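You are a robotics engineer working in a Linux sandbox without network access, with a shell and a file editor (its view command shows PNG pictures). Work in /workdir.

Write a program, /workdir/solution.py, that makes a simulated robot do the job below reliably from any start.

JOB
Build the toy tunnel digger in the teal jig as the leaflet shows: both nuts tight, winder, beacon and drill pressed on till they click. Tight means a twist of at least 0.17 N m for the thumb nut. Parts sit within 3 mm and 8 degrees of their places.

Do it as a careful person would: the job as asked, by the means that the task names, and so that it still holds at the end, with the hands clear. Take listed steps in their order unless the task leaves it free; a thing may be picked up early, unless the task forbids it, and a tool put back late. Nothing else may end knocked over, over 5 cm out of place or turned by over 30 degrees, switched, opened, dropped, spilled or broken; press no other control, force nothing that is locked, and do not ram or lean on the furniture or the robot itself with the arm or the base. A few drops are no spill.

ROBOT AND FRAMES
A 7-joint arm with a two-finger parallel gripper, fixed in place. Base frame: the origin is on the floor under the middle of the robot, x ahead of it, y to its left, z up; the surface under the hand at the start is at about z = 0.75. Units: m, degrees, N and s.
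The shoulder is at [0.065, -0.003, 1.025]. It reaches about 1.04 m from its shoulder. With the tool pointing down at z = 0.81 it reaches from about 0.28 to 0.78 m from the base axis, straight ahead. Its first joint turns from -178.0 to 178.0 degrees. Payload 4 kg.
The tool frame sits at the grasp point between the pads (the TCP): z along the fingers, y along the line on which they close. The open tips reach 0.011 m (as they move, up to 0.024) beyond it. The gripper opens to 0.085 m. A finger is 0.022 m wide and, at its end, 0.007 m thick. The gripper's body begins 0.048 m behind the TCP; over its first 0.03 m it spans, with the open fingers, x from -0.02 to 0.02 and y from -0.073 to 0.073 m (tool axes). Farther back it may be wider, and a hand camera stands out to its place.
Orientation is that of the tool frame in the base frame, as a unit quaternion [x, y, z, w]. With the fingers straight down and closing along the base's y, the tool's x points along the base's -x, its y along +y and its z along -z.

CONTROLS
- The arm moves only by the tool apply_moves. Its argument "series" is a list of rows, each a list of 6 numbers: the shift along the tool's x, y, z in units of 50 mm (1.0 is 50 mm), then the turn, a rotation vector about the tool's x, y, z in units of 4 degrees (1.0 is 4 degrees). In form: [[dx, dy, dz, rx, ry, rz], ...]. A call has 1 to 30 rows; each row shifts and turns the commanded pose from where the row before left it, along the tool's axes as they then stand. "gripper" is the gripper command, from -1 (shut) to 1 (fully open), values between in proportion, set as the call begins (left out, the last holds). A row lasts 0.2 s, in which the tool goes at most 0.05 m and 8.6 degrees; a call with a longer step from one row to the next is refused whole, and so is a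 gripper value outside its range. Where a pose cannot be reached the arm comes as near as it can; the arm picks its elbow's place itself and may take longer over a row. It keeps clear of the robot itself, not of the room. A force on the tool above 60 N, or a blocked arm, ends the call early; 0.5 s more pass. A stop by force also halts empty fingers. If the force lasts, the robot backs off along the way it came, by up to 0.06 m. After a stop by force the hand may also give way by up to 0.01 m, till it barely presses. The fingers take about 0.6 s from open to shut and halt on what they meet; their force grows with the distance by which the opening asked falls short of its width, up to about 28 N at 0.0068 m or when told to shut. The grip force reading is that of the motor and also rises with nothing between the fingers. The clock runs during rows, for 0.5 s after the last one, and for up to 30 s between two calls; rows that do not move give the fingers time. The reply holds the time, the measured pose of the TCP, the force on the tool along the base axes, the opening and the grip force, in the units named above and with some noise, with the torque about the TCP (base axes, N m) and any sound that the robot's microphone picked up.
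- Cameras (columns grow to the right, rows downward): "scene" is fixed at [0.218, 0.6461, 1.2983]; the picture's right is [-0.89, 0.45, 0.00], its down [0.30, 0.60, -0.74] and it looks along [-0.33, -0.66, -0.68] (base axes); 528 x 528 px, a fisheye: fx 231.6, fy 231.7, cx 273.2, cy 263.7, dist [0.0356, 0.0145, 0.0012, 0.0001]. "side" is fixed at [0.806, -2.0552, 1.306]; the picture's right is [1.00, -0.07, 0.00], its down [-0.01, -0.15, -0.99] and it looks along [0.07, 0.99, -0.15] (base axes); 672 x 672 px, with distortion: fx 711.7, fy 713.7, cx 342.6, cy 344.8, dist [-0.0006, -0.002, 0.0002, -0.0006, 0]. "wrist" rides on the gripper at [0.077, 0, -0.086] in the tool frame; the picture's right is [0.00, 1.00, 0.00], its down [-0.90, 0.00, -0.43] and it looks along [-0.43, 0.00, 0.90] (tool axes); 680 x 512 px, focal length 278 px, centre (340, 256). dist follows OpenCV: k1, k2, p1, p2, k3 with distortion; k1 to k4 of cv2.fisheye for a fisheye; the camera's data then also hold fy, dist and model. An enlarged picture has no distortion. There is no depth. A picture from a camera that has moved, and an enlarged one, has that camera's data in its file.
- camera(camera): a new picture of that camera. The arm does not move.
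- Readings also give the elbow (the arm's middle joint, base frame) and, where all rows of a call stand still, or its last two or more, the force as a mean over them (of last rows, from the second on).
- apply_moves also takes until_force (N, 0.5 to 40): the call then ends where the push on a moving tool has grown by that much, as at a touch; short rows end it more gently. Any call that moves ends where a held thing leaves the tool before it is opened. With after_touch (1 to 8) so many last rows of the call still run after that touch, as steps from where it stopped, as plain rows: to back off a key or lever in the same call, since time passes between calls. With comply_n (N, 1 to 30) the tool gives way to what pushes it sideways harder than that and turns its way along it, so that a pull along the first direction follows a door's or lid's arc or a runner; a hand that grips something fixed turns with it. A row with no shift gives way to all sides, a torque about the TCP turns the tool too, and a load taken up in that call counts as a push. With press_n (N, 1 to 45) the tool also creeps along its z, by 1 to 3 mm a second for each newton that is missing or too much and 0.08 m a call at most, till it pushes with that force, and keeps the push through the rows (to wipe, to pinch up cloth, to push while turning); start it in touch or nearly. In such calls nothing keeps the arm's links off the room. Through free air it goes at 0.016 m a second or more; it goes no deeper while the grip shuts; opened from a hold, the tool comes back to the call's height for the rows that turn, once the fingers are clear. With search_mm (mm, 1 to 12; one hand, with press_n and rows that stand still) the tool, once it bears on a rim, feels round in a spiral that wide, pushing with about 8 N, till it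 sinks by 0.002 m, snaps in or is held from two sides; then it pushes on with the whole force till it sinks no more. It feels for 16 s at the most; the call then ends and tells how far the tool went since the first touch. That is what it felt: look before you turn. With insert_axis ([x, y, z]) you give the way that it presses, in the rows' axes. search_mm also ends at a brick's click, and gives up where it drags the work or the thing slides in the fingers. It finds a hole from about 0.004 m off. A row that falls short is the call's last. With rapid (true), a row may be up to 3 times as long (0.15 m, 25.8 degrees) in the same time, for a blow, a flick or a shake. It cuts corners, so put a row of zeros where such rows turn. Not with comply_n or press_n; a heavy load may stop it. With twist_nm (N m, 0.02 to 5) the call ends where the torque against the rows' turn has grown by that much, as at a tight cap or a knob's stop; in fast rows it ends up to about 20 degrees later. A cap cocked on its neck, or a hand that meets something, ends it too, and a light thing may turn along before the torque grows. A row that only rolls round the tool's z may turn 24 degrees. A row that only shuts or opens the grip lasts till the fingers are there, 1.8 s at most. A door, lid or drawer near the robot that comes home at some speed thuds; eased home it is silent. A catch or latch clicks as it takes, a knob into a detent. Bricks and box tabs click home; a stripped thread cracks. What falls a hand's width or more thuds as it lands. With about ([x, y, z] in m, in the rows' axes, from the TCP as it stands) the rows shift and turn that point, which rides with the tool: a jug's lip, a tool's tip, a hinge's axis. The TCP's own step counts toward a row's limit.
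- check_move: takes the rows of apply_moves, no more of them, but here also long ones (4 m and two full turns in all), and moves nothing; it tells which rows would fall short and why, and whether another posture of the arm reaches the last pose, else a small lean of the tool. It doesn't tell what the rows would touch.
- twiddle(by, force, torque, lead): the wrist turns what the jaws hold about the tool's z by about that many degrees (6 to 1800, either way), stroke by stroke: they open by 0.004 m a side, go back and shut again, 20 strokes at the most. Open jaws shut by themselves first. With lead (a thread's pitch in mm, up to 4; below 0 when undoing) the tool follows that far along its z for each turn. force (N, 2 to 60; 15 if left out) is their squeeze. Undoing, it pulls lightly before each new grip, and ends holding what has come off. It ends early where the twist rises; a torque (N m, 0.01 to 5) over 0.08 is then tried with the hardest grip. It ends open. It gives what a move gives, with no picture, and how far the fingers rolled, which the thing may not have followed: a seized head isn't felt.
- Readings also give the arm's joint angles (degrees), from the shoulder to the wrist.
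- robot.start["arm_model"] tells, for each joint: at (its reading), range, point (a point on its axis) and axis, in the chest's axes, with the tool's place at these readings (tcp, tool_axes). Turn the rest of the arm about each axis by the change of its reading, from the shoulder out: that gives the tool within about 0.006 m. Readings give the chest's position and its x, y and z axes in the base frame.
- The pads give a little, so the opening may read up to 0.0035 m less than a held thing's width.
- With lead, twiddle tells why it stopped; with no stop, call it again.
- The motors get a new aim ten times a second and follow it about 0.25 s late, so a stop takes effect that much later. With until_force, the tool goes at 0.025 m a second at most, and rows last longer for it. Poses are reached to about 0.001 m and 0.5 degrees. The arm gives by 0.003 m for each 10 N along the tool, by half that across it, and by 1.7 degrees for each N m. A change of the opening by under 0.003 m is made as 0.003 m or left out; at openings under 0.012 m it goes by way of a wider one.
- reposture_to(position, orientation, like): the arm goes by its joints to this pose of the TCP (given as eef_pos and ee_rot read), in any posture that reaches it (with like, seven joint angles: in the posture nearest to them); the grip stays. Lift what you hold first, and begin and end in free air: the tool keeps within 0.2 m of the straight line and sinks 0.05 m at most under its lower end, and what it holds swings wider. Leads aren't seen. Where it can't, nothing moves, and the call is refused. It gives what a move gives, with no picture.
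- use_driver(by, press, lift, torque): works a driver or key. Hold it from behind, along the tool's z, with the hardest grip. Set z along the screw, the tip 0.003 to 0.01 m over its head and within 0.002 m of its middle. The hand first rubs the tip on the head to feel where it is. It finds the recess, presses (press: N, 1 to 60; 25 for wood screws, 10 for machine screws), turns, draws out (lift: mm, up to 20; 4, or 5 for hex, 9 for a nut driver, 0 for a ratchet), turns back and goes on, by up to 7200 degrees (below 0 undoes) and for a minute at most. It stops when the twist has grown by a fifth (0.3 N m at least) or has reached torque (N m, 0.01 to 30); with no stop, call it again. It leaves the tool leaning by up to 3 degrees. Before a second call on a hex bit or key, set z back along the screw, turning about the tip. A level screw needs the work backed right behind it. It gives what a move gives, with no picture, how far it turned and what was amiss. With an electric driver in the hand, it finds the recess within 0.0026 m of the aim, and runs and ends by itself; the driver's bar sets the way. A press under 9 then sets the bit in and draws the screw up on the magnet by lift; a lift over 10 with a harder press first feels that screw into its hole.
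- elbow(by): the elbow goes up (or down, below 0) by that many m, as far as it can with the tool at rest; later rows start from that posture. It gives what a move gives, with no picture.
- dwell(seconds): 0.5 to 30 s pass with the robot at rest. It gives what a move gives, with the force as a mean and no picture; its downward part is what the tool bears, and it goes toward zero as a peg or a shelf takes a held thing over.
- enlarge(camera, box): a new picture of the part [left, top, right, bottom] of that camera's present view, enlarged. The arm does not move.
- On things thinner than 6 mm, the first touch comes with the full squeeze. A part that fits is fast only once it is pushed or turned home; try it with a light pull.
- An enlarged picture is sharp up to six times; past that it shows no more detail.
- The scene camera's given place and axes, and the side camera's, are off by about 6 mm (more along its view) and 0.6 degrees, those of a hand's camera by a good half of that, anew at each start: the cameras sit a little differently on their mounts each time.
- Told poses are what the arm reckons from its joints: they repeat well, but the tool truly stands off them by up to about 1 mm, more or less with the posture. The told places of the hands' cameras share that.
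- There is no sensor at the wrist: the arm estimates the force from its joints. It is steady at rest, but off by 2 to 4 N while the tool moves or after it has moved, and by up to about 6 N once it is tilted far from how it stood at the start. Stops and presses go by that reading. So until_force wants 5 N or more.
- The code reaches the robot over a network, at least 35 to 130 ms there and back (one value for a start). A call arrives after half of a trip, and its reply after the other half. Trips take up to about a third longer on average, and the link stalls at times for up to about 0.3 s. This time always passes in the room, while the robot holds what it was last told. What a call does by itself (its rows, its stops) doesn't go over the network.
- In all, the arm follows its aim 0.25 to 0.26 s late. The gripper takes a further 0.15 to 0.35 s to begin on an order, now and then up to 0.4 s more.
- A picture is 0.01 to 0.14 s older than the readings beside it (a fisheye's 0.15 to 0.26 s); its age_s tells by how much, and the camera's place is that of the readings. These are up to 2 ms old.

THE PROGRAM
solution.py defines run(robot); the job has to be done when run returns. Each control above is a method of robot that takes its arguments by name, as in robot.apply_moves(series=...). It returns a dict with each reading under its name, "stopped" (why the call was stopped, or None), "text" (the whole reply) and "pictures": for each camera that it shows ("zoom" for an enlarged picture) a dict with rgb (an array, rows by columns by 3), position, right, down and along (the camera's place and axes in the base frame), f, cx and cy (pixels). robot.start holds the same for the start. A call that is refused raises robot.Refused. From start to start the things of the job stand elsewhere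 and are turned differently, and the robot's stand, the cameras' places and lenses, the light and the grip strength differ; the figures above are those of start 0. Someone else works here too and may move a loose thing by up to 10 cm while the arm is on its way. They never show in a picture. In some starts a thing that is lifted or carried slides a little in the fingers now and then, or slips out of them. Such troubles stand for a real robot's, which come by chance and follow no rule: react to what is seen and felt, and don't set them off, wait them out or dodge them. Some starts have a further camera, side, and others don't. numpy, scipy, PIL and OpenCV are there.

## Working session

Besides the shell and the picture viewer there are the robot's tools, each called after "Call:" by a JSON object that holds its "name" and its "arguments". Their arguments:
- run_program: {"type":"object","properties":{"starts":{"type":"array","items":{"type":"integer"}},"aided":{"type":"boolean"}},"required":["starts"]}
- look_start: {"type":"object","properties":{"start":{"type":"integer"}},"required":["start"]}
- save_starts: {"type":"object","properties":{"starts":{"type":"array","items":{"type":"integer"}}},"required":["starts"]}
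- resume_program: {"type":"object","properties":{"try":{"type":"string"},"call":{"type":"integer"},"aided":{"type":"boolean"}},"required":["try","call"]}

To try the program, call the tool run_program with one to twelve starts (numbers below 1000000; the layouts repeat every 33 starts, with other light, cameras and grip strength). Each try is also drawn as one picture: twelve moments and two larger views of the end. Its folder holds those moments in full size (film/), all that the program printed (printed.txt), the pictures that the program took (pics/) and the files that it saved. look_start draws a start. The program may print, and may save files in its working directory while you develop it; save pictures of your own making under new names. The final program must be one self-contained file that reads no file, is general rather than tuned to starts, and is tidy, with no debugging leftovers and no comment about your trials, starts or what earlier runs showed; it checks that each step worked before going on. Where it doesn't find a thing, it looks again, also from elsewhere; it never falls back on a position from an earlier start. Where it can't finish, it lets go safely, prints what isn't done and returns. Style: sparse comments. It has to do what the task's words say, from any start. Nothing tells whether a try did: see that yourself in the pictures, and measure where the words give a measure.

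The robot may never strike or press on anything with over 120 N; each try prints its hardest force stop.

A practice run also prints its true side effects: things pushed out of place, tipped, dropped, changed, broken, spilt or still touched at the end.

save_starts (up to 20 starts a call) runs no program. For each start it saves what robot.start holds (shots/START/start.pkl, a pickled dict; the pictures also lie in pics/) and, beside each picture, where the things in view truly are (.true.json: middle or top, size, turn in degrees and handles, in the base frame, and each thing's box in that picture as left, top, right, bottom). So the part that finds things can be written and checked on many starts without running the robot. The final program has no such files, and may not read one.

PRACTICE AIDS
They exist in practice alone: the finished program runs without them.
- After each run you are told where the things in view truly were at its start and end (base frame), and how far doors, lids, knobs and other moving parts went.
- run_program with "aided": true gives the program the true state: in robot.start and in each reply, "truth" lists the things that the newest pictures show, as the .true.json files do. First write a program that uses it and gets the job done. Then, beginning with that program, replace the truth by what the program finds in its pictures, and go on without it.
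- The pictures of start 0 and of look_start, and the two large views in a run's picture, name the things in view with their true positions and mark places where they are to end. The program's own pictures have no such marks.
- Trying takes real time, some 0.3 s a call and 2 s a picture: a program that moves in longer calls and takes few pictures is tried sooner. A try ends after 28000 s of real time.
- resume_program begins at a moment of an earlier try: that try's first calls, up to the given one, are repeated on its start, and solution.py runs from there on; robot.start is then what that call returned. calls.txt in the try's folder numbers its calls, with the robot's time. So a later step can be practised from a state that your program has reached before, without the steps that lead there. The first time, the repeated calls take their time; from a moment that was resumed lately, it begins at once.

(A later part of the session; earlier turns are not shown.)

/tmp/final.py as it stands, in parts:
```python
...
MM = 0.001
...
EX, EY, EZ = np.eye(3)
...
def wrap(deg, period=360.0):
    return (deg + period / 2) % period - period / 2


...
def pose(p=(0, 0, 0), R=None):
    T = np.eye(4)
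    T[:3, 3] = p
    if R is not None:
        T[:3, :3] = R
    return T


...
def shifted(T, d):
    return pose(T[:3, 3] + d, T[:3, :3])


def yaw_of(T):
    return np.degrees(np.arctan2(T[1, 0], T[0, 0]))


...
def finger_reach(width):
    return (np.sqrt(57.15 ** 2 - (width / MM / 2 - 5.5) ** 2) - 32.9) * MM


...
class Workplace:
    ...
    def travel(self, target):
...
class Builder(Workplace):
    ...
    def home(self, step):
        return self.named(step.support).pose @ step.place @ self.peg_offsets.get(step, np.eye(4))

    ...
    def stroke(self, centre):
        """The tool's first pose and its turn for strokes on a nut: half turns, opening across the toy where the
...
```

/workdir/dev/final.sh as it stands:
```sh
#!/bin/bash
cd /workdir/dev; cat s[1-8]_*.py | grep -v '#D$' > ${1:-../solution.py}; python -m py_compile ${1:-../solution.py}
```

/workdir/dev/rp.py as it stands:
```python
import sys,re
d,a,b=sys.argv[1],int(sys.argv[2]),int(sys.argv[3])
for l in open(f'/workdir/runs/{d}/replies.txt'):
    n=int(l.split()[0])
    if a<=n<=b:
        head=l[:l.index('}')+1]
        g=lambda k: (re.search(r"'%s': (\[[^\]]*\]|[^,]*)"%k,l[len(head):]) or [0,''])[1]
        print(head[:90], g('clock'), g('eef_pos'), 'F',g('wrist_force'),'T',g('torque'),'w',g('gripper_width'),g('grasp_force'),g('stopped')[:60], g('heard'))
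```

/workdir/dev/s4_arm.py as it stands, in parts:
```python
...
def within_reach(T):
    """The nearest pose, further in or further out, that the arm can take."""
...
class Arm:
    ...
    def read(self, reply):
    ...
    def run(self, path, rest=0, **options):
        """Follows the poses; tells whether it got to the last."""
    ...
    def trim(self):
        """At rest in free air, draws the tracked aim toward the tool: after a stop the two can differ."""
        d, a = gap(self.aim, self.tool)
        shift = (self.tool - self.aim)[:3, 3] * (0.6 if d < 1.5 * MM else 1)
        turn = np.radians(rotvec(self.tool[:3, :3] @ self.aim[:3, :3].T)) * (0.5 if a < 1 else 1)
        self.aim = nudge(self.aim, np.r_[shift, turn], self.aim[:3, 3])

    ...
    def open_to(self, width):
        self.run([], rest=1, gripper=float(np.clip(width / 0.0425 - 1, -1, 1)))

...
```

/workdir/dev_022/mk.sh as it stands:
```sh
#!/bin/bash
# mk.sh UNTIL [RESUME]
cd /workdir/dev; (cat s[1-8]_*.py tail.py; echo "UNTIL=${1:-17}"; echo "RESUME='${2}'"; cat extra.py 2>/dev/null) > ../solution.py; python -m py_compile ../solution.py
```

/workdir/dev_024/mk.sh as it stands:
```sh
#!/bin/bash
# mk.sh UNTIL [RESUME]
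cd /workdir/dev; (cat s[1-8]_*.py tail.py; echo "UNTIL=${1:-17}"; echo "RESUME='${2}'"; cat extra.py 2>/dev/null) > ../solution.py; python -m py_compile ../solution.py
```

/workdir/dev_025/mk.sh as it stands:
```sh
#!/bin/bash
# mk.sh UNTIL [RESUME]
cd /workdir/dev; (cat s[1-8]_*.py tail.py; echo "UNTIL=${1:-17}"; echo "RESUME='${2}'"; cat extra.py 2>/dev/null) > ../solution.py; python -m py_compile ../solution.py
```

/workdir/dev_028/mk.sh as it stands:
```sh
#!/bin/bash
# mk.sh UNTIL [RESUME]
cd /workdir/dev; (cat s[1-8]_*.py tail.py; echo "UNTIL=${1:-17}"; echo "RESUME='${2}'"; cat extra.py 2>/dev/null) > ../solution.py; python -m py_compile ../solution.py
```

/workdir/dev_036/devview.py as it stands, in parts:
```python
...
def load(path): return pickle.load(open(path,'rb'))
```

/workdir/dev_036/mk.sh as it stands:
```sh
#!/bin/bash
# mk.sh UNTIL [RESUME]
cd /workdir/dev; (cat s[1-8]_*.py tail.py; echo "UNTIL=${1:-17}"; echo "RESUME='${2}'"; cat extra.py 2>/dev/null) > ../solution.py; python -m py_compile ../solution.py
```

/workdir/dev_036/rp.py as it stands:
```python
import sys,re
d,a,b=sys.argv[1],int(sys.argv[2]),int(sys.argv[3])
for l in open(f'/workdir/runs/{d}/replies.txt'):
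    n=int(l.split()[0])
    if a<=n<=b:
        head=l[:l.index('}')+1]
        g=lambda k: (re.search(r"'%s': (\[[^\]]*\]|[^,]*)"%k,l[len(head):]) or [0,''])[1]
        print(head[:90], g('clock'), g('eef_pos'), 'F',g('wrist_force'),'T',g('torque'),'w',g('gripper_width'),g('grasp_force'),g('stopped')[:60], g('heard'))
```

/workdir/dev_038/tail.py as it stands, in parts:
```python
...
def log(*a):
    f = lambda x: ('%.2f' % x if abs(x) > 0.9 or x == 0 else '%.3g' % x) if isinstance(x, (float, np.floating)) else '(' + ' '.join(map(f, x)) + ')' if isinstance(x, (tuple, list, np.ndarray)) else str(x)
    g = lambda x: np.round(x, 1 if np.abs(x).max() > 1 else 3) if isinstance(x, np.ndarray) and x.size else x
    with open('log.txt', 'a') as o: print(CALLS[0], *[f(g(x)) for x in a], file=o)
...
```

```bash
cd /workdir/dev; python rp.py ../runs/040_start70 438 472 | grep -v camera | cut -c1-170; ls ../shots | head -3; python - <<'E'
import json,glob
f=glob.glob('/workdir/shots/*/pics/*wrist.true.json')[0]; d=json.load(open(f)); print(str(d)[:900])
E
grep -l twiddle ../runs/*/solution.py | head; grep -h -o 'twiddle.*' ../runs/*/replies.txt 2>/dev/null| cut -c1-50 | head -3
```

```text
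438 dwell {'seconds': 1.0} 758.0 [0.6255, 0.2908, 0.8673] F [-0.7, 1.0, 2.7] T [-0.15, -0.13, 0.1] w 0.0369 0.0 None 
440 apply_moves {'series': 1, 'gripper': -1.0} 759.2 [0.6257, 0.2908, 0.8674] F [-1.1, 0.5, 3.0] T [-0.04, -0.22, 0.05] w 0.0249 33.0 None 
441 dwell {'seconds': 1.0} 760.8 [0.6256, 0.2908, 0.8674] F [-0.8, 0.3, 3.2] T [-0.02, -0.2, 0.04] w 0.0249 33.0 None 
443 apply_moves {'series': 1} 761.7 [0.6257, 0.2908, 0.8674] F [-1.0, 0.7, 2.4] T [-0.09, -0.2, 0.21] w 0.0249 33.4 None 
444 dwell {'seconds': 1.0} 763.2 [0.6258, 0.2908, 0.8674] F [-0.4, 0.8, 2.1] T [-0.12, -0.15, 0.13] w 0.0249 32.7 None 
446 apply_moves {'series': 1} 764.1 [0.6258, 0.2909, 0.8674] F [-1.9, -0.4, 2.5] T [0.03, -0.34, 0.21] w 0.0249 32.7 None 
447 dwell {'seconds': 1.0} 765.6 [0.6258, 0.2909, 0.8674] F [-2.0, -0.2, 2.7] T [0.03, -0.33, 0.13] w 0.0249 32.9 None 
449 apply_moves {'series': 1} 766.5 [0.6259, 0.2909, 0.8674] F [-0.4, 0.8, 2.3] T [-0.13, -0.08, 0.15] w 0.0249 32.6 None 
450 dwell {'seconds': 1.0} 768.1 [0.6259, 0.2909, 0.8674] F [-0.3, 0.7, 2.2] T [-0.13, -0.05, 0.11] w 0.0249 32.8 None 
452 apply_moves {'series': 1} 768.9 [0.6259, 0.291, 0.8674] F [-1.6, 1.5, 1.9] T [-0.29, -0.28, 0.13] w 0.0249 33.1 None 
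453 dwell {'seconds': 1.0} 770.5 [0.6259, 0.291, 0.8674] F [-1.6, 1.7, 1.9] T [-0.25, -0.29, 0.1] w 0.0249 32.5 None 
455 apply_moves {'series': 1} 771.3 [0.626, 0.2909, 0.8674] F [-1.5, 0.4, 2.2] T [-0.04, -0.27, 0.09] w 0.0243 32.8 None 
456 dwell {'seconds': 1.0} 772.9 [0.626, 0.2909, 0.8674] F [-1.6, 0.3, 2.3] T [-0.05, -0.3, 0.07] w 0.0243 33.0 None 
458 apply_moves {'series': 1} 773.8 [0.626, 0.291, 0.8674] F [-1.4, 0.9, 3.4] T [-0.11, -0.21, 0.05] w 0.0243 32.7 None 
459 dwell {'seconds': 1.0} 775.3 [0.626, 0.291, 0.8674] F [-1.4, 1.1, 3.4] T [-0.12, -0.23, 0.05] w 0.0243 33.0 None 
461 apply_moves {'series': 1} 776.2 [0.626, 0.2909, 0.8674] F [-2.1, 1.7, 2.0] T [-0.23, -0.25, 0.0] w 0.0243 33.0 None 
462 dwell {'seconds': 1.0} 777.8 [0.626, 0.2909, 0.8674] F [-2.1, 1.5, 2.0] T [-0.23, -0.26, -0.01] w 0.0243 32.6 None 
464 apply_moves {'series': 1} 778.6 [0.6259, 0.291, 0.8674] F [-1.8, 2.4, 3.6] T [-0.11, -0.44, 0.04] w 0.0243 32.6 None 
465 dwell {'seconds': 1.0} 780.2 [0.6258, 0.2909, 0.8674] F [-1.8, 3.2, 3.4] T [-0.06, -0.42, 0.04] w 0.0243 32.8 None 
467 apply_moves {'series': 1} 781.0 [0.6258, 0.2907, 0.8674] F [-0.9, -0.2, 2.9] T [0.2, -0.07, -0.09] w 0.0239 32.3 None 
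468 dwell {'seconds': 1.0} 782.6 [0.6258, 0.2907, 0.8674] F [-1.3, -1.3, 2.6] T [0.16, -0.09, -0.09] w 0.0239 32.5 None 
470 apply_moves {'series': 1, 'gripper': -0.15294117647058836} 783.8 [0.6258, 0.2908, 0.8673] F [-1.3, -0.8, 2.5] T [0.16, -0.1, -0.07] w 0.0359 0.1 None 
471 dwell {'seconds': 1.0} 785.4 [0.6258, 0.2907, 0.8674] F [-1.3, -0.8, 2.6] T [0.18, -0.11, -0.08] w 0.0359 0.0 None 
0
1
10
{'time_s': 0.0, 'things': [{'name': 'black chassis', 'centre': [0.222, 0.78, 0.784], 'size': [0.19, 0.056, 0.069], 'yaw': 127.0, 'tilt': 0, 'foot_top_z': [0.75, 0.819], 'box': [643, 52, 680, 121]}, {'name': 'wheel axle', 'centre': [0.077, 0.744, 0.777], 'size': [0.054, 0.088, 0.054], 'yaw': -51.0, 'tilt': 9, 'foot_top_z': [0.746, 0.808]}, {'name': 'wheel axle', 'centre': [0.109, 0.619, 0.777], 'size': [0.054, 0.088, 0.054], 'yaw': -50.0, 'tilt': 9, 'foot_top_z': [0.746, 0.808]}, {'name': 'white motor', 'centre': [-0.013, 0.713, 0.782], 'size': [0.036, 0.032, 0.065], 'yaw': 151.0, 'tilt': 0, 'foot_top_z': [0.75, 0.815]}, {'name': 'red gear', 'centre': [0.031, 0.667, 0.761], 'size': [0.035, 0.035, 0.022], 'yaw': -100.0, 'tilt': 0, 'foot_top_z': [0.75, 0.772]}, {'name': 'blue gear', 'centre': [0.209, 0.602, 0.761], 'size': [0.028, 0.028, 0.022], 'yaw': 37.0, 'tilt': 0, 'foot_top_z': [0.75, 
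../runs/011_start8/solution.py
twiddle {'by': 360, 'force': 15, 'torque': 0.22, '
twiddle {'by': 360, 'force': 15, 'torque': 0.22, '
twiddle {'by': 360, 'force': 15, 'torque': 0.22, '
```

```bash
cd /workdir/dev; cat > extra.py <<'E'
def hook(w):
    arm = w.arm
    for nut in [t for t in w.fitted if t.name == 'nut']:
        step = w.fitted[nut]
        first, span = w.stroke(np.r_[nut.pose[:2, 3], w.home(step)[2, 3] + 9 * MM + finger_reach(0.0248)])
        arm.open_to(0.036)
        w.travel(within_reach(shifted(first, 0.02 * EZ)))
        def truth():
            tr = arm.robot.camera(camera='wrist').get('truth'); tr = tr if isinstance(tr, list) else tr.get('things', tr)
            return [(t['name'][-5:], t['yaw']) for t in tr if t['name'] == 'yellow shell' or 'nut' in t['name'] and np.linalg.norm(np.array(t['centre'][:2]) - nut.pose[:2, 3]) < 0.01]
        log('start', truth())
        for tw in (0.17, 0.2, 0.25, 0.3, 0.35, -0.17, -0.2, -0.25, -0.3):
            arm.trim(); arm.run([shifted(first, z * EZ) for z in (0.006, 0.003, 0)], rest=1)
            t0 = arm.reply['torque'][2]
            arm.open_to(0)
            r = arm.read(arm.robot.apply_moves(series=[[0, 0, 0, 0, 0, 0.3 * np.sign(tw)]] * 30, twist_nm=abs(tw))); arm.aim = arm.tool
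            t1 = r['torque'][2]; turned = wrap(yaw_of(first) - yaw_of(arm.tool)); wd = arm.width
            arm.open_to(0.036); t2 = arm.reply['torque'][2]
            arm.run([shifted(arm.aim, 0.009 * EZ)]); arm.run([shifted(first, 0.02 * EZ)], rest=1)
            log('limit', tw, 'stopped', bool(r['stopped']), 'turned', turned, 'held torque', t1 - t2, 'w', wd / MM, truth(), arm.sounds)
        arm.run([shifted(arm.aim, 0.009 * EZ), within_reach(shifted(arm.aim, 0.035 * EZ))], rest=2)
E
./mk.sh 10 /workdir/runs/039_start70/state10.pkl; mv extra.py extra_twist.py
```

```text
(no output)
```

Call:
{"name": "resume_program", "arguments": {"try": "039_start70", "call": 395, "aided": true}}

```text
start 70: the program ran to its end; ended at 894 s after 135 calls; force stops 0; side effects: none; picture: runs/041_start70/film.png
truly, at the start (base frame, m): black chassis middle [0.742, 0.511, 0.784], turned 6.0 degrees; wheel axle middle [0.521, 0.533, 0.777], turned -103.0 degrees; wheel axle middle [0.604, 0.384, 0.777], turned -86.0 degrees; white motor middle [0.438, 0.421, 0.782], turned -180.0 degrees; red gear middle [0.455, 0.333, 0.761], turned 134.0 degrees; blue gear middle [0.505, 0.263, 0.761], turned 173.0 degrees; green shaft middle [0.433, 0.222, 0.772], turned -23.0 degrees; yellow shell middle [0.451, -0.205, 0.77], turned 84.0 degrees; exhaust pipe middle [0.66, 0.073, 0.773], turned 59.0 degrees; exhaust pipe middle [0.445, -0.035, 0.773], turned -16.0 degrees; red seat middle [0.838, -0.066, 0.765], turned 117.0 degrees; orange cab middle [0.584, -0.275, 0.774], turned -118.0 degrees; thumb nut middle [0.543, 0.14, 0.757], turned 130.0 degrees; thumb nut middle [0.56, -0.144, 0.757], turned -167.0 degrees; blue beacon middle [0.84, -0.116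, 0.76], turned 6.0 degrees; silver winder middle [0.647, -0.171, 0.766], turned 27.0 degrees
truly, at the end (base frame, m): black chassis middle [0.626, 0.21, 0.812], turned -89.0 degrees; wheel axle middle [0.627, 0.143, 0.792], turned -89.0 degrees; wheel axle middle [0.624, 0.276, 0.792], turned -89.0 degrees; white motor middle [0.625, 0.25, 0.814], turned -90.0 degrees; green shaft middle [0.627, 0.123, 0.816], turned 1.0 degrees; yellow shell middle [0.626, 0.21, 0.828], turned -89.0 degrees; exhaust pipe middle [0.66, 0.073, 0.773], turned 59.0 degrees; exhaust pipe middle [0.445, -0.035, 0.773], turned -16.0 degrees; red seat middle [0.838, -0.066, 0.765], turned 117.0 degrees; orange cab middle [0.584, -0.275, 0.774], turned -118.0 degrees; thumb nut middle [0.626, 0.21, 0.841], turned -179.0 degrees; thumb nut middle [0.625, 0.291, 0.841], turned -173.0 degrees; blue beacon middle [0.84, -0.116, 0.76], turned 6.0 degrees; silver winder middle [0.647, -0.171, 0.766], turned 27.0 degrees; brown drill middle [0.56, -0.023, 0.768], turned 180.0 degrees; leaflet middle [0.794, 0.183, 0.883], turned -91.0 degrees
left ['winder', 'seat', 'cab', 'beacon', 'pipe', 'pipe', 'drill']
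```

```bash
cd /workdir/runs; cut -c1-220 041_start70/log.txt
```

```text
398 start ((shell -90.00) (b nut 179.00))
405 limit 0.17 stopped True turned 1.73 held torque -0.05 w 24.90 ((shell -91.00) (b nut 178.00)) ()
412 limit 0.2 stopped True turned 0.754 held torque -0.02 w 24.90 ((shell -91.00) (b nut 178.00)) ()
419 limit 0.25 stopped True turned 20.88 held torque -0.02 w 23.60 ((shell -91.00) (b nut 178.00)) ()
426 limit 0.3 stopped True turned 25.26 held torque 0.1 w 23.90 ((shell -91.00) (b nut 177.00)) ()
433 limit 0.35 stopped True turned 22.37 held torque 0.07 w 23.60 ((shell -91.00) (b nut 177.00)) ()
440 limit -0.17 stopped True turned -3.87 held torque -0.05 w 24.90 ((shell -88.00) (b nut 180.00)) ()
447 limit -0.2 stopped True turned -0.381 held torque 0.07 w 24.90 ((shell -89.00) (b nut 179.00)) ()
454 limit -0.25 stopped True turned -2.25 held torque 0.05 w 24.90 ((shell -89.00) (b nut 179.00)) ()
461 limit -0.3 stopped True turned -20.58 held torque 0.02 w 23.90 ((shell -89.00) (b nut -180.00)) ()
465 start ((shell -89.00) (b nut -173.00))
472 limit 0.17 stopped True turned 2.21 held torque -0.04 w 24.90 ((shell -91.00) (b nut -174.00)) ()
479 limit 0.2 stopped True turned 13.18 held torque 0.00 w 23.60 ((shell -91.00) (b nut -175.00)) ()
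486 limit 0.25 stopped True turned 12.86 held torque -0.05 w 23.60 ((shell -91.00) (b nut -175.00)) ()
493 limit 0.3 stopped True turned 17.60 held torque 0.05 w 23.90 ((shell -91.00) (b nut -176.00)) ()
500 limit 0.35 stopped True turned 16.04 held torque 0.05 w 23.90 ((shell -92.00) (b nut -176.00)) ()
507 limit -0.17 stopped True turned -1.52 held torque -0.05 w 24.90 ((shell -90.00) (b nut -174.00)) ()
514 limit -0.2 stopped True turned -0.542 held torque 0.02 w 24.90 ((shell -90.00) (b nut -175.00)) ()
521 limit -0.25 stopped True turned -0.95 held torque 0.04 w 24.90 ((shell -90.00) (b nut -175.00)) ()
528 limit -0.3 stopped True turned -24.96 held torque 0.00 w 23.60 ((shell -89.00) (b nut -173.00)) ()
```

```bash
cd /workdir/dev; ./final.sh; python lint.py ../solution.py; grep -n 'log(\|shot(\|open(\|pickle' ../solution.py; mkdir -p ../dev_042; cp s?_*.py tail.py ../dev_042/
```

```text
long 0 comments 17 doc 98
```

Call:
{"name": "run_program", "arguments": {"starts": [82,83,84,85,86,87,88,89,90,91,92,93]}}

```text
start 82: the program ran to its end; ended at 1016 s after 560 calls; force stops 0; side effects: none; picture: runs/042_start82/film.png
truly, at the start (base frame, m): black chassis middle [0.847, 0.34, 0.784], turned 167.0 degrees; wheel axle middle [0.649, 0.377, 0.777], turned -113.0 degrees; wheel axle middle [0.659, 0.246, 0.777], turned -83.0 degrees; white motor middle [0.533, 0.405, 0.782], turned -101.0 degrees; red gear middle [0.534, 0.321, 0.761], turned -110.0 degrees; blue gear middle [0.546, 0.231, 0.761], turned 163.0 degrees; green shaft middle [0.553, 0.112, 0.772], turned 9.0 degrees; yellow shell middle [0.824, -0.298, 0.77], turned 120.0 degrees; exhaust pipe middle [0.576, -0.219, 0.773], turned -85.0 degrees; exhaust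 pipe middle [0.727, -0.31, 0.773], turned 106.0 degrees; red seat middle [0.684, -0.343, 0.765], turned -78.0 degrees; orange cab middle [0.563, -0.071, 0.774], turned 116.0 degrees; thumb nut middle [0.643, -0.066, 0.757], turned 141.0 degrees; thumb nut middle [0.614, 0.026, 0.757], turned -87.0 degrees; blue beacon middle [0.539, -0.232, 0.76], turned -161.0 degrees; silver winder middle [0.638, -0.287, 0.766], turned 88.0 degrees
truly, at the end (base frame, m): black chassis middle [0.725, 0.06, 0.812], turned -89.0 degrees; wheel axle middle [0.727, -0.006, 0.792], turned -88.0 degrees; wheel axle middle [0.723, 0.127, 0.792], turned -89.0 degrees; white motor middle [0.724, 0.101, 0.814], turned -89.0 degrees; red gear middle [0.725, 0.06, 0.809], turned -72.0 degrees; blue gear middle [0.726, 0.027, 0.809], turned 178.0 degrees; green shaft middle [0.727, -0.025, 0.816], turned 10.0 degrees; yellow shell middle [0.724, 0.06, 0.828], turned -89.0 degrees; exhaust pipe middle [0.743, 0.042, 0.857], turned 35.0 degrees; exhaust pipe middle [0.707, 0.041, 0.857], turned 47.0 degrees; red seat middle [0.724, 0.004, 0.849], turned -89.0 degrees; orange cab middle [0.726, 0.004, 0.858], turned 91.0 degrees; thumb nut middle [0.724, 0.142, 0.841], turned 120.0 degrees; thumb nut middle [0.725, 0.06, 0.841], turned -16.0 degrees; blue beacon middle [0.726, 0.004, 0.886], turned -143.0 degrees; silver winder middle [0.724, 0.101, 0.851], turned -89.0 degrees
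All parts are fitted.

start 83: the program ran to its end; ended at 1087 s after 606 calls; force stops 0; side effects: none; picture: runs/042_start83/film.png
truly, at the start (base frame, m): black chassis middle [0.16, 0.775, 0.784], turned -39.0 degrees; wheel axle middle [0.039, 0.724, 0.777], turned -62.0 degrees; wheel axle middle [0.141, 0.636, 0.777], turned -75.0 degrees; white motor middle [0.003, 0.633, 0.782], turned -101.0 degrees; red gear middle [0.258, 0.863, 0.761], turned 146.0 degrees; blue gear middle [0.077, 0.568, 0.761], turned 58.0 degrees; green shaft middle [0.189, 0.481, 0.772], turned 45.0 degrees; yellow shell middle [0.693, 0.412, 0.77], turned -143.0 degrees; exhaust pipe middle [0.592, 0.428, 0.773], turned 5.0 degrees; exhaust pipe middle [0.303, 0.308, 0.773], turned 30.0 degrees; red seat middle [0.634, 0.269, 0.765], turned 35.0 degrees; orange cab middle [0.42, 0.211, 0.774], turned 119.0 degrees; thumb nut middle [0.348, 0.373, 0.757], turned 38.0 degrees; thumb nut middle [0.48, 0.451, 0.757], turned 69.0 degrees; blue beacon middle [0.546, 0.186, 0.76], turned 42.0 degrees; silver winder middle [0.361, 0.303, 0.766], turned 139.0 degrees
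truly, at the end (base frame, m): black chassis middle [0.328, 0.555, 0.812], turned -43.0 degrees; wheel axle middle [0.377, 0.511, 0.792], turned -42.0 degrees; wheel axle middle [0.28, 0.6, 0.792], turned -43.0 degrees; white motor middle [0.299, 0.583, 0.814], turned -43.0 degrees; blue gear middle [0.353, 0.533, 0.809], turned 96.0 degrees; green shaft middle [0.391, 0.497, 0.816], turned 49.0 degrees; yellow shell middle [0.329, 0.555, 0.828], turned -44.0 degrees; exhaust pipe middle [0.33, 0.529, 0.857], turned 98.0 degrees; exhaust pipe middle [0.356, 0.556, 0.857], turned 122.0 degrees; red seat middle [0.37, 0.517, 0.849], turned -44.0 degrees; orange cab middle [0.37, 0.517, 0.858], turned 136.0 degrees; thumb nut middle [0.328, 0.555, 0.841], turned 119.0 degrees; thumb nut middle [0.269, 0.612, 0.841], turned 55.0 degrees; blue beacon middle [0.37, 0.517, 0.886], turned 90.0 degrees; silver winder middle [0.299, 0.583, 0.851], turned -44.0 degrees; brown drill middle [0.439, 0.449, 0.814], turned -135.0 degrees
All parts are fitted.

start 84: the program ran to its end; ended at 1293 s after 734 calls; force stops 0; side effects: none; picture: runs/042_start84/film.png
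truly, at the start (base frame, m): black chassis middle [0.268, 0.793, 0.784], turned 135.0 degrees; wheel axle middle [0.135, 0.766, 0.777], turned -42.0 degrees; wheel axle middle [0.219, 0.622, 0.777], turned -28.0 degrees; white motor middle [0.226, 0.511, 0.782], turned -158.0 degrees; red gear middle [0.43, 0.37, 0.761], turned 110.0 degrees; blue gear middle [0.136, 0.658, 0.761], turned 108.0 degrees; green shaft middle [0.354, 0.525, 0.772], turned 38.0 degrees; yellow shell middle [0.778, 0.402, 0.77], turned 42.0 degrees; exhaust pipe middle [0.631, 0.444, 0.773], turned 130.0 degrees; exhaust pipe middle [0.648, 0.195, 0.773], turned 168.0 degrees; red seat middle [0.602, 0.264, 0.765], turned 104.0 degrees; orange cab middle [0.719, 0.248, 0.774], turned 117.0 degrees; thumb nut middle [0.584, 0.469, 0.757], turned 3.0 degrees; thumb nut middle [0.404, 0.431, 0.757], turned -17.0 degrees; blue beacon middle [0.541, 0.285, 0.76], turned -146.0 degrees; silver winder middle [0.639, 0.303, 0.766], turned -142.0 degrees
truly, at the end (base frame, m): black chassis middle [0.434, 0.59, 0.812], turned -45.0 degrees; wheel axle middle [0.481, 0.544, 0.792], turned -44.0 degrees; wheel axle middle [0.387, 0.636, 0.792], turned -44.0 degrees; white motor middle [0.406, 0.618, 0.814], turned 135.0 degrees; red gear middle [0.434, 0.59, 0.809], turned 173.0 degrees; blue gear middle [0.457, 0.566, 0.809], turned 147.0 degrees; green shaft middle [0.495, 0.53, 0.816], turned 49.0 degrees; yellow shell middle [0.434, 0.59, 0.828], turned -45.0 degrees; exhaust pipe middle [0.461, 0.589, 0.857], turned -156.0 degrees; exhaust pipe middle [0.434, 0.564, 0.857], turned -73.0 degrees; red seat middle [0.473, 0.549, 0.849], turned -45.0 degrees; orange cab middle [0.474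, 0.55, 0.858], turned 135.0 degrees; thumb nut middle [0.376, 0.648, 0.841], turned 18.0 degrees; thumb nut middle [0.434, 0.59, 0.841], turned 6.0 degrees; blue beacon middle [0.474, 0.55, 0.886], turned -101.0 degrees; silver winder middle [0.406, 0.618, 0.851], turned -45.0 degrees
All parts are fitted.

start 85: the program ran to its end; ended at 992 s after 579 calls; force stops 0; side effects: none; picture: runs/042_start85/film.png
truly, at the start (base frame, m): black chassis middle [0.285, 0.757, 0.784], turned -41.0 degrees; wheel axle middle [0.174, 0.691, 0.777], turned -33.0 degrees; wheel axle middle [0.279, 0.626, 0.777], turned -44.0 degrees; white motor middle [0.076, 0.629, 0.782], turned -47.0 degrees; red gear middle [0.167, 0.513, 0.761], turned 35.0 degrees; blue gear middle [0.241, 0.485, 0.761], turned 110.0 degrees; green shaft middle [0.332, 0.411, 0.772], turned 31.0 degrees; yellow shell middle [0.662, 0.331, 0.77], turned -43.0 degrees; exhaust pipe middle [0.497, 0.384, 0.773], turned 112.0 degrees; exhaust pipe middle [0.627, 0.249, 0.773], turned -15.0 degrees; red seat middle [0.804, 0.199, 0.765], turned -47.0 degrees; orange cab middle [0.658, 0.104, 0.774], turned 116.0 degrees; thumb nut middle [0.43, 0.298, 0.757], turned 39.0 degrees; thumb nut middle [0.537, 0.154, 0.757], turned -116.0 degrees; blue beacon middle [0.406, 0.373, 0.76], turned -71.0 degrees; silver winder middle [0.614, 0.193, 0.766], turned 61.0 degrees
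truly, at the end (base frame, m): black chassis middle [0.435, 0.521, 0.812], turned -45.0 degrees; wheel axle middle [0.482, 0.476, 0.792], turned -45.0 degrees; wheel axle middle [0.388, 0.568, 0.792], turned -45.0 degrees; white motor middle [0.406, 0.55, 0.814], turned -45.0 degrees; red gear middle [0.434, 0.521, 0.809], turned 74.0 degrees; blue gear middle [0.458, 0.498, 0.809], turned 145.0 degrees; green shaft middle [0.496, 0.461, 0.816], turned 53.0 degrees; yellow shell middle [0.436, 0.521, 0.828], turned -45.0 degrees; exhaust pipe middle [0.462, 0.521, 0.857], turned -156.0 degrees; exhaust pipe middle [0.437, 0.494, 0.857], turned 91.0 degrees; red seat middle [0.476, 0.482, 0.849], turned -44.0 degrees; orange cab middle [0.475, 0.481, 0.858], turned 135.0 degrees; thumb nut middle [0.435, 0.521, 0.841], turned 106.0 degrees; thumb nut middle [0.377, 0.579, 0.841], turned -109.0 degrees; blue beacon middle [0.475, 0.481, 0.886], turned -56.0 degrees; silver winder middle [0.406, 0.55, 0.851], turned 136.0 degrees
All parts are fitted.

start 86: the program ran to its end; ended at 1051 s after 602 calls; force stops 0; side effects: none; picture: runs/042_start86/film.png
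truly, at the start (base frame, m): black chassis middle [0.695, 0.415, 0.784], turned -13.0 degrees; wheel axle middle [0.489, 0.408, 0.777], turned -94.0 degrees; wheel axle middle [0.478, 0.3, 0.777], turned -105.0 degrees; white motor middle [0.401, 0.424, 0.782], turned -83.0 degrees; red gear middle [0.456, 0.477, 0.761], turned -177.0 degrees; blue gear middle [0.483, 0.205, 0.761], turned 164.0 degrees; green shaft middle [0.411, 0.145, 0.772], turned 16.0 degrees; yellow shell middle [0.609, -0.143, 0.77], turned -94.0 degrees; exhaust pipe middle [0.39, -0.147, 0.773], turned 51.0 degrees; exhaust pipe middle [0.766, -0.222, 0.773], turned 57.0 degrees; red seat middle [0.436, -0.01, 0.765], turned -48.0 degrees; orange cab middle [0.512, -0.275, 0.774], turned -114.0 degrees; thumb nut middle [0.438, 0.05, 0.757], turned -135.0 degrees; thumb nut middle [0.386, 0.055, 0.757], turned 151.0 degrees; blue beacon middle [0.618, -0.293, 0.76], turned -18.0 degrees; silver winder middle [0.487, -0.34, 0.766], turned 112.0 degrees
truly, at the end (base frame, m): black chassis middle [0.575, 0.11, 0.812], turned -89.0 degrees; wheel axle middle [0.578, 0.045, 0.792], turned -88.0 degrees; wheel axle middle [0.574, 0.177, 0.792], turned -88.0 degrees; white motor middle [0.574, 0.15, 0.814], turned -89.0 degrees; blue gear middle [0.576, 0.078, 0.809], turned -157.0 degrees; green shaft middle [0.577, 0.025, 0.816], turned 2.0 degrees; yellow shell middle [0.576, 0.111, 0.828], turned -89.0 degrees; exhaust pipe middle [0.595, 0.092, 0.857], turned 171.0 degrees; exhaust pipe middle [0.557, 0.091, 0.857], turned -17.0 degrees; red seat middle [0.577, 0.056, 0.849], turned -89.0 degrees; orange cab middle [0.577, 0.055, 0.858], turned -89.0 degrees; thumb nut middle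 [0.575, 0.11, 0.841], turned -68.0 degrees; thumb nut middle [0.574, 0.192, 0.841], turned 62.0 degrees; blue beacon middle [0.577, 0.055, 0.886], turned 13.0 degrees; silver winder middle [0.574, 0.15, 0.851], turned -89.0 degrees; brown drill middle [0.578, -0.042, 0.814], turned -180.0 degrees
All parts are fitted.

start 87: the program ran to its end; ended at 1076 s after 604 calls; force stops 0; side effects: none; picture: runs/042_start87/film.png
truly, at the start (base frame, m): black chassis middle [0.325, 0.725, 0.784], turned -47.0 degrees; wheel axle middle [0.228, 0.681, 0.777], turned -42.0 degrees; wheel axle middle [0.298, 0.589, 0.777], turned -63.0 degrees; white motor middle [0.148, 0.633, 0.782], turned -99.0 degrees; red gear middle [0.168, 0.555, 0.761], turned -43.0 degrees; blue gear middle [0.327, 0.42, 0.761], turned -30.0 degrees; green shaft middle [0.402, 0.443, 0.772], turned 59.0 degrees; yellow shell middle [0.849, 0.366, 0.77], turned 61.0 degrees; exhaust pipe middle [0.439, 0.365, 0.773], turned 54.0 degrees; exhaust pipe middle [0.47, 0.446, 0.773], turned -24.0 degrees; red seat middle [0.534, 0.215, 0.765], turned 110.0 degrees; orange cab middle [0.686, 0.367, 0.774], turned 127.0 degrees; thumb nut middle [0.496, 0.33, 0.757], turned -103.0 degrees; thumb nut middle [0.632, 0.418, 0.757], turned 77.0 degrees; blue beacon middle [0.735, 0.115, 0.76], turned 158.0 degrees; silver winder middle [0.613, 0.179, 0.766], turned -12.0 degrees
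truly, at the end (base frame, m): black chassis middle [0.505, 0.521, 0.812], turned -45.0 degrees; wheel axle middle [0.553, 0.475, 0.792], turned -44.0 degrees; wheel axle middle [0.458, 0.568, 0.792], turned -44.0 degrees; white motor middle [0.478, 0.549, 0.814], turned -45.0 degrees; red gear middle [0.506, 0.521, 0.809], turned -5.0 degrees; blue gear middle [0.529, 0.498, 0.809], turned 18.0 degrees; green shaft middle [0.566, 0.461, 0.816], turned 49.0 degrees; yellow shell middle [0.505, 0.521, 0.828], turned -45.0 degrees; exhaust pipe middle [0.506, 0.494, 0.857], turned 144.0 degrees; exhaust pipe middle [0.532, 0.521, 0.857], turned 51.0 degrees; red seat middle [0.546, 0.482, 0.849], turned -45.0 degrees; orange cab middle [0.545, 0.482, 0.858], turned 135.0 degrees; thumb nut middle [0.447, 0.578, 0.841], turned -109.0 degrees; thumb nut middle [0.505, 0.521, 0.841], turned -15.0 degrees; blue beacon middle [0.545, 0.482, 0.886], turned -172.0 degrees; silver winder middle [0.478, 0.549, 0.851], turned 136.0 degrees
All parts are fitted.

start 88: the program ran to its end; ended at 1093 s after 640 calls; force stops 0; side effects: none; picture: runs/042_start88/film.png
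truly, at the start (base frame, m): black chassis middle [0.266, 0.852, 0.784], turned -157.0 degrees; wheel axle middle [0.147, 0.723, 0.777], turned -50.0 degrees; wheel axle middle [0.22, 0.631, 0.777], turned -61.0 degrees; white motor middle [0.061, 0.678, 0.782], turned -59.0 degrees; red gear middle [0.099, 0.587, 0.761], turned -154.0 degrees; blue gear middle [0.093, 0.772, 0.761], turned 84.0 degrees; green shaft middle [0.226, 0.481, 0.772], turned 50.0 degrees; yellow shell middle [0.746, 0.385, 0.77], turned 123.0 degrees; exhaust pipe middle [0.416, 0.385, 0.773], turned 111.0 degrees; exhaust pipe middle [0.657, 0.255, 0.773], turned -10.0 degrees; red seat middle [0.64, 0.196, 0.765], turned -98.0 degrees; orange cab middle [0.485, 0.227, 0.774], turned -148.0 degrees; thumb nut middle [0.37, 0.48, 0.757], turned 27.0 degrees; thumb nut middle [0.373, 0.333, 0.757], turned -82.0 degrees; blue beacon middle [0.69, 0.326, 0.76], turned -109.0 degrees; silver winder middle [0.563, 0.454, 0.766], turned 15.0 degrees
truly, at the end (base frame, m): black chassis middle [0.399, 0.555, 0.812], turned -44.0 degrees; wheel axle middle [0.448, 0.511, 0.792], turned -43.0 degrees; wheel axle middle [0.351, 0.601, 0.792], turned -43.0 degrees; white motor middle [0.37, 0.583, 0.814], turned -44.0 degrees; red gear middle [0.4, 0.556, 0.809], turned -126.0 degrees; green shaft middle [0.461, 0.496, 0.816], turned 47.0 degrees; yellow shell middle [0.4, 0.556, 0.828], turned -43.0 degrees; exhaust pipe middle [0.427, 0.556, 0.857], turned -156.0 degrees; exhaust pipe middle [0.402, 0.529, 0.857], turned 98.0 degrees; red seat middle [0.442, 0.518, 0.849], turned -44.0 degrees; orange cab middle [0.442, 0.518, 0.858], turned -133.0 degrees; thumb nut middle [0.399,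 0.555, 0.841], turned 89.0 degrees; thumb nut middle [0.34, 0.612, 0.841], turned -104.0 degrees; blue beacon middle [0.442, 0.518, 0.886], turned -106.0 degrees; silver winder middle [0.37, 0.583, 0.851], turned 137.0 degrees; brown drill middle [0.51, 0.45, 0.814], turned -133.0 degrees
All parts are fitted.

start 89: the program ran to its end; ended at 996 s after 572 calls; force stops 0; side effects: none; picture: runs/042_start89/film.png
truly, at the start (base frame, m): black chassis middle [0.23, 0.791, 0.784], turned -110.0 degrees; wheel axle middle [0.104, 0.68, 0.777], turned -51.0 degrees; wheel axle middle [0.223, 0.604, 0.777], turned -46.0 degrees; white motor middle [0.138, 0.497, 0.782], turned 120.0 degrees; red gear middle [0.004, 0.591, 0.761], turned 160.0 degrees; blue gear middle [0.118, 0.568, 0.761], turned 50.0 degrees; green shaft middle [0.218, 0.436, 0.772], turned 19.0 degrees; yellow shell middle [0.746, 0.274, 0.77], turned 170.0 degrees; exhaust pipe middle [0.392, 0.302, 0.773], turned -38.0 degrees; exhaust pipe middle [0.448, 0.243, 0.773], turned 93.0 degrees; red seat middle [0.536, 0.172, 0.765], turned 76.0 degrees; orange cab middle [0.302, 0.314, 0.774], turned -76.0 degrees; thumb nut middle [0.619, 0.377, 0.757], turned 137.0 degrees; thumb nut middle [0.352, 0.374, 0.757], turned -113.0 degrees; silver winder middle [0.294, 0.45, 0.766], turned -49.0 degrees; brown drill middle [0.483, 0.309, 0.768], turned -135.0 degrees
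truly, at the end (base frame, m): black chassis middle [0.364, 0.52, 0.812], turned -44.0 degrees; wheel axle middle [0.411, 0.475, 0.792], turned -43.0 degrees; wheel axle middle [0.316, 0.566, 0.792], turned -43.0 degrees; white motor middle [0.335, 0.547, 0.814], turned 136.0 degrees; red gear middle [0.364, 0.52, 0.809], turned 175.0 degrees; blue gear middle [0.388, 0.498, 0.809], turned 70.0 degrees; green shaft middle [0.426, 0.461, 0.816], turned 55.0 degrees; yellow shell middle [0.365, 0.52, 0.828], turned -44.0 degrees; exhaust pipe middle [0.392, 0.521, 0.857], turned 54.0 degrees; exhaust pipe middle [0.366, 0.494, 0.857], turned -160.0 degrees; red seat middle [0.405, 0.483, 0.849], turned -44.0 degrees; orange cab middle [0.406, 0.482, 0.858], turned -133.0 degrees; thumb nut middle [0.305, 0.577, 0.841], turned -170.0 degrees; thumb nut middle [0.364, 0.52, 0.841], turned -41.0 degrees; blue beacon middle [0.406, 0.482, 0.886], turned -145.0 degrees; silver winder middle [0.335, 0.547, 0.851], turned -44.0 degrees
All parts are fitted.

start 90: the program ran to its end; ended at 958 s after 542 calls; force stops 0; side effects: none; picture: runs/042_start90/film.png
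truly, at the start (base frame, m): black chassis middle [0.181, 0.738, 0.784], turned -39.0 degrees; wheel axle middle [0.025, 0.709, 0.777], turned -33.0 degrees; wheel axle middle [0.136, 0.628, 0.777], turned -59.0 degrees; white motor middle [0.194, 0.572, 0.782], turned 68.0 degrees; red gear middle [0.257, 0.333, 0.761], turned 139.0 degrees; blue gear middle [0.101, 0.521, 0.761], turned -116.0 degrees; green shaft middle [0.191, 0.479, 0.772], turned 43.0 degrees; yellow shell middle [0.683, 0.316, 0.77], turned -59.0 degrees; exhaust pipe middle [0.414, 0.246, 0.773], turned 132.0 degrees; exhaust pipe middle [0.576, 0.402, 0.773], turned 138.0 degrees; red seat middle [0.349, 0.327, 0.765], turned -102.0 degrees; orange cab middle [0.516, 0.177, 0.774], turned 37.0 degrees; thumb nut middle [0.252, 0.431, 0.757], turned 119.0 degrees; thumb nut middle [0.295, 0.461, 0.757], turned 51.0 degrees; blue beacon middle [0.441, 0.447, 0.76], turned -162.0 degrees; silver winder middle [0.531, 0.389, 0.766], turned 58.0 degrees
truly, at the end (base frame, m): black chassis middle [0.328, 0.556, 0.812], turned -45.0 degrees; wheel axle middle [0.376, 0.51, 0.792], turned -44.0 degrees; wheel axle middle [0.28, 0.602, 0.792], turned -44.0 degrees; white motor middle [0.3, 0.584, 0.814], turned 135.0 degrees; red gear middle [0.328, 0.555, 0.809], turned -168.0 degrees; blue gear middle [0.352, 0.532, 0.809], turned -111.0 degrees; green shaft middle [0.389, 0.496, 0.816], turned 54.0 degrees; yellow shell middle [0.328, 0.556, 0.828], turned -45.0 degrees; exhaust pipe middle [0.329, 0.53, 0.857], turned -122.0 degrees; exhaust pipe middle [0.355, 0.556, 0.857], turned -131.0 degrees; red seat middle [0.367, 0.518, 0.849], turned -45.0 degrees; orange cab middle [0.367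, 0.517, 0.858], turned 46.0 degrees; thumb nut middle [0.27, 0.613, 0.841], turned 83.0 degrees; thumb nut middle [0.328, 0.556, 0.841], turned 108.0 degrees; blue beacon middle [0.367, 0.517, 0.886], turned -55.0 degrees; silver winder middle [0.3, 0.584, 0.851], turned 136.0 degrees
All parts are fitted.

start 91: the program ran to its end; ended at 982 s after 551 calls; force stops 0; side effects: none; picture: runs/042_start91/film.png
truly, at the start (base frame, m): black chassis middle [0.707, 0.393, 0.784], turned -87.0 degrees; wheel axle middle [0.6, 0.466, 0.777], turned -90.0 degrees; wheel axle middle [0.601, 0.376, 0.777], turned -105.0 degrees; white motor middle [0.504, 0.497, 0.782], turned 164.0 degrees; red gear middle [0.501, 0.382, 0.761], turned 179.0 degrees; blue gear middle [0.597, 0.305, 0.761], turned 5.0 degrees; green shaft middle [0.539, 0.215, 0.772], turned 32.0 degrees; yellow shell middle [0.719, -0.084, 0.77], turned -93.0 degrees; exhaust pipe middle [0.59, 0.054, 0.773], turned 110.0 degrees; exhaust pipe middle [0.477, -0.061, 0.773], turned -120.0 degrees; red seat middle [0.534, -0.104, 0.765], turned -58.0 degrees; orange cab middle [0.52, -0.287, 0.774], turned 170.0 degrees; thumb nut middle [0.527, 0.072, 0.757], turned 162.0 degrees; thumb nut middle [0.534, 0.022, 0.757], turned 133.0 degrees; blue beacon middle [0.838, -0.172, 0.76], turned -75.0 degrees; silver winder middle [0.735, -0.266, 0.766], turned 88.0 degrees
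truly, at the end (base frame, m): black chassis middle [0.675, 0.16, 0.812], turned -88.0 degrees; wheel axle middle [0.679, 0.094, 0.792], turned -88.0 degrees; wheel axle middle [0.672, 0.227, 0.792], turned -88.0 degrees; white motor middle [0.675, 0.201, 0.814], turned -88.0 degrees; red gear middle [0.675, 0.161, 0.809], turned -147.0 degrees; blue gear middle [0.676, 0.127, 0.809], turned 26.0 degrees; green shaft middle [0.678, 0.075, 0.816], turned 12.0 degrees; yellow shell middle [0.676, 0.161, 0.828], turned -88.0 degrees; exhaust pipe middle [0.695, 0.143, 0.857], turned -158.0 degrees; exhaust pipe middle [0.658, 0.141, 0.857], turned -13.0 degrees; red seat middle [0.678, 0.104, 0.849], turned -88.0 degrees; orange cab middle [0.678, 0.105, 0.858], turned -178.0 degrees; thumb nut middle [0.675, 0.16, 0.841], turned -148.0 degrees; thumb nut middle [0.673, 0.242, 0.841], turned 113.0 degrees; blue beacon middle [0.678, 0.105, 0.886], turned -73.0 degrees; silver winder middle [0.675, 0.201, 0.851], turned -88.0 degrees
All parts are fitted.

start 92: the program ran to its end; ended at 1001 s after 555 calls; force stops 0; side effects: none; picture: runs/042_start92/film.png
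truly, at the start (base frame, m): black chassis middle [0.179, 0.66, 0.784], turned -48.0 degrees; wheel axle middle [0.031, 0.62, 0.777], turned -60.0 degrees; wheel axle middle [0.146, 0.55, 0.777], turned -66.0 degrees; white motor middle [0.054, 0.484, 0.782], turned -172.0 degrees; red gear middle [0.164, 0.351, 0.761], turned 180.0 degrees; blue gear middle [0.101, 0.431, 0.761], turned -12.0 degrees; green shaft middle [0.203, 0.42, 0.772], turned 28.0 degrees; yellow shell middle [0.668, 0.306, 0.77], turned 147.0 degrees; exhaust pipe middle [0.5, 0.367, 0.773], turned -51.0 degrees; exhaust pipe middle [0.241, 0.351, 0.773], turned 30.0 degrees; red seat middle [0.285, 0.391, 0.765], turned -152.0 degrees; orange cab middle [0.56, 0.097, 0.774], turned 81.0 degrees; thumb nut middle [0.337, 0.362, 0.757], turned 2.0 degrees; thumb nut middle [0.318, 0.217, 0.757], turned 47.0 degrees; blue beacon middle [0.424, 0.373, 0.76], turned -139.0 degrees; silver winder middle [0.355, 0.318, 0.766], turned -142.0 degrees
truly, at the end (base frame, m): black chassis middle [0.328, 0.485, 0.812], turned -45.0 degrees; wheel axle middle [0.375, 0.438, 0.792], turned -44.0 degrees; wheel axle middle [0.28, 0.531, 0.792], turned -45.0 degrees; white motor middle [0.299, 0.512, 0.814], turned -45.0 degrees; red gear middle [0.328, 0.485, 0.809], turned -126.0 degrees; blue gear middle [0.352, 0.461, 0.809], turned -8.0 degrees; green shaft middle [0.389, 0.424, 0.816], turned 47.0 degrees; yellow shell middle [0.329, 0.485, 0.828], turned -45.0 degrees; exhaust pipe middle [0.329, 0.459, 0.857], turned 39.0 degrees; exhaust pipe middle [0.355, 0.484, 0.857], turned 102.0 degrees; red seat middle [0.367, 0.445, 0.849], turned -45.0 degrees; orange cab middle [0.369, 0.445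, 0.858], turned 134.0 degrees; thumb nut middle [0.328, 0.485, 0.841], turned 70.0 degrees; thumb nut middle [0.27, 0.543, 0.841], turned -36.0 degrees; blue beacon middle [0.369, 0.445, 0.886], turned -65.0 degrees; silver winder middle [0.299, 0.512, 0.851], turned -45.0 degrees
All parts are fitted.

start 93: the program ran to its end; ended at 1204 s after 641 calls; force stops 0; side effects: none; picture: runs/042_start93/film.png
truly, at the start (base frame, m): black chassis middle [0.438, 0.569, 0.784], turned 38.0 degrees; wheel axle middle [0.288, 0.482, 0.777], turned -60.0 degrees; wheel axle middle [0.365, 0.408, 0.777], turned -60.0 degrees; white motor middle [0.248, 0.386, 0.782], turned 75.0 degrees; red gear middle [0.387, 0.177, 0.761], turned -40.0 degrees; blue gear middle [0.478, 0.168, 0.761], turned -133.0 degrees; green shaft middle [0.432, 0.237, 0.772], turned 58.0 degrees; yellow shell middle [0.746, 0.108, 0.77], turned -47.0 degrees; exhaust pipe middle [0.491, 0.046, 0.773], turned 60.0 degrees; exhaust pipe middle [0.634, -0.043, 0.773], turned 97.0 degrees; red seat middle [0.86, 0.004, 0.765], turned -56.0 degrees; orange cab middle [0.549, 0.106, 0.774], turned 35.0 degrees; thumb nut middle [0.604, 0.144, 0.757], turned 85.0 degrees; thumb nut middle [0.445, 0.132, 0.757], turned -17.0 degrees; blue beacon middle [0.692, -0.093, 0.76], turned 53.0 degrees; silver winder middle [0.756, -0.096, 0.766], turned -60.0 degrees
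truly, at the end (base frame, m): black chassis middle [0.541, 0.273, 0.812], turned -45.0 degrees; wheel axle middle [0.588, 0.227, 0.792], turned 136.0 degrees; wheel axle middle [0.494, 0.321, 0.792], turned 136.0 degrees; white motor middle [0.512, 0.302, 0.814], turned -45.0 degrees; red gear middle [0.541, 0.274, 0.809], turned -87.0 degrees; blue gear middle [0.564, 0.251, 0.809], turned -163.0 degrees; green shaft middle [0.601, 0.214, 0.816], turned 46.0 degrees; yellow shell middle [0.54, 0.273, 0.828], turned -45.0 degrees; exhaust pipe middle [0.567, 0.273, 0.857], turned 16.0 degrees; exhaust pipe middle [0.541, 0.246, 0.857], turned 54.0 degrees; red seat middle [0.58, 0.235, 0.849], turned -45.0 degrees; orange cab middle [0.581, 0.234, 0.858], turned -45.0 degrees; thumb nut middle [0.541, 0.273, 0.841], turned 84.0 degrees; thumb nut middle [0.483, 0.331, 0.841], turned -17.0 degrees; blue beacon middle [0.581, 0.234, 0.886], turned 98.0 degrees; silver winder middle [0.512, 0.302, 0.851], turned -44.0 degrees
All parts are fitted.
```

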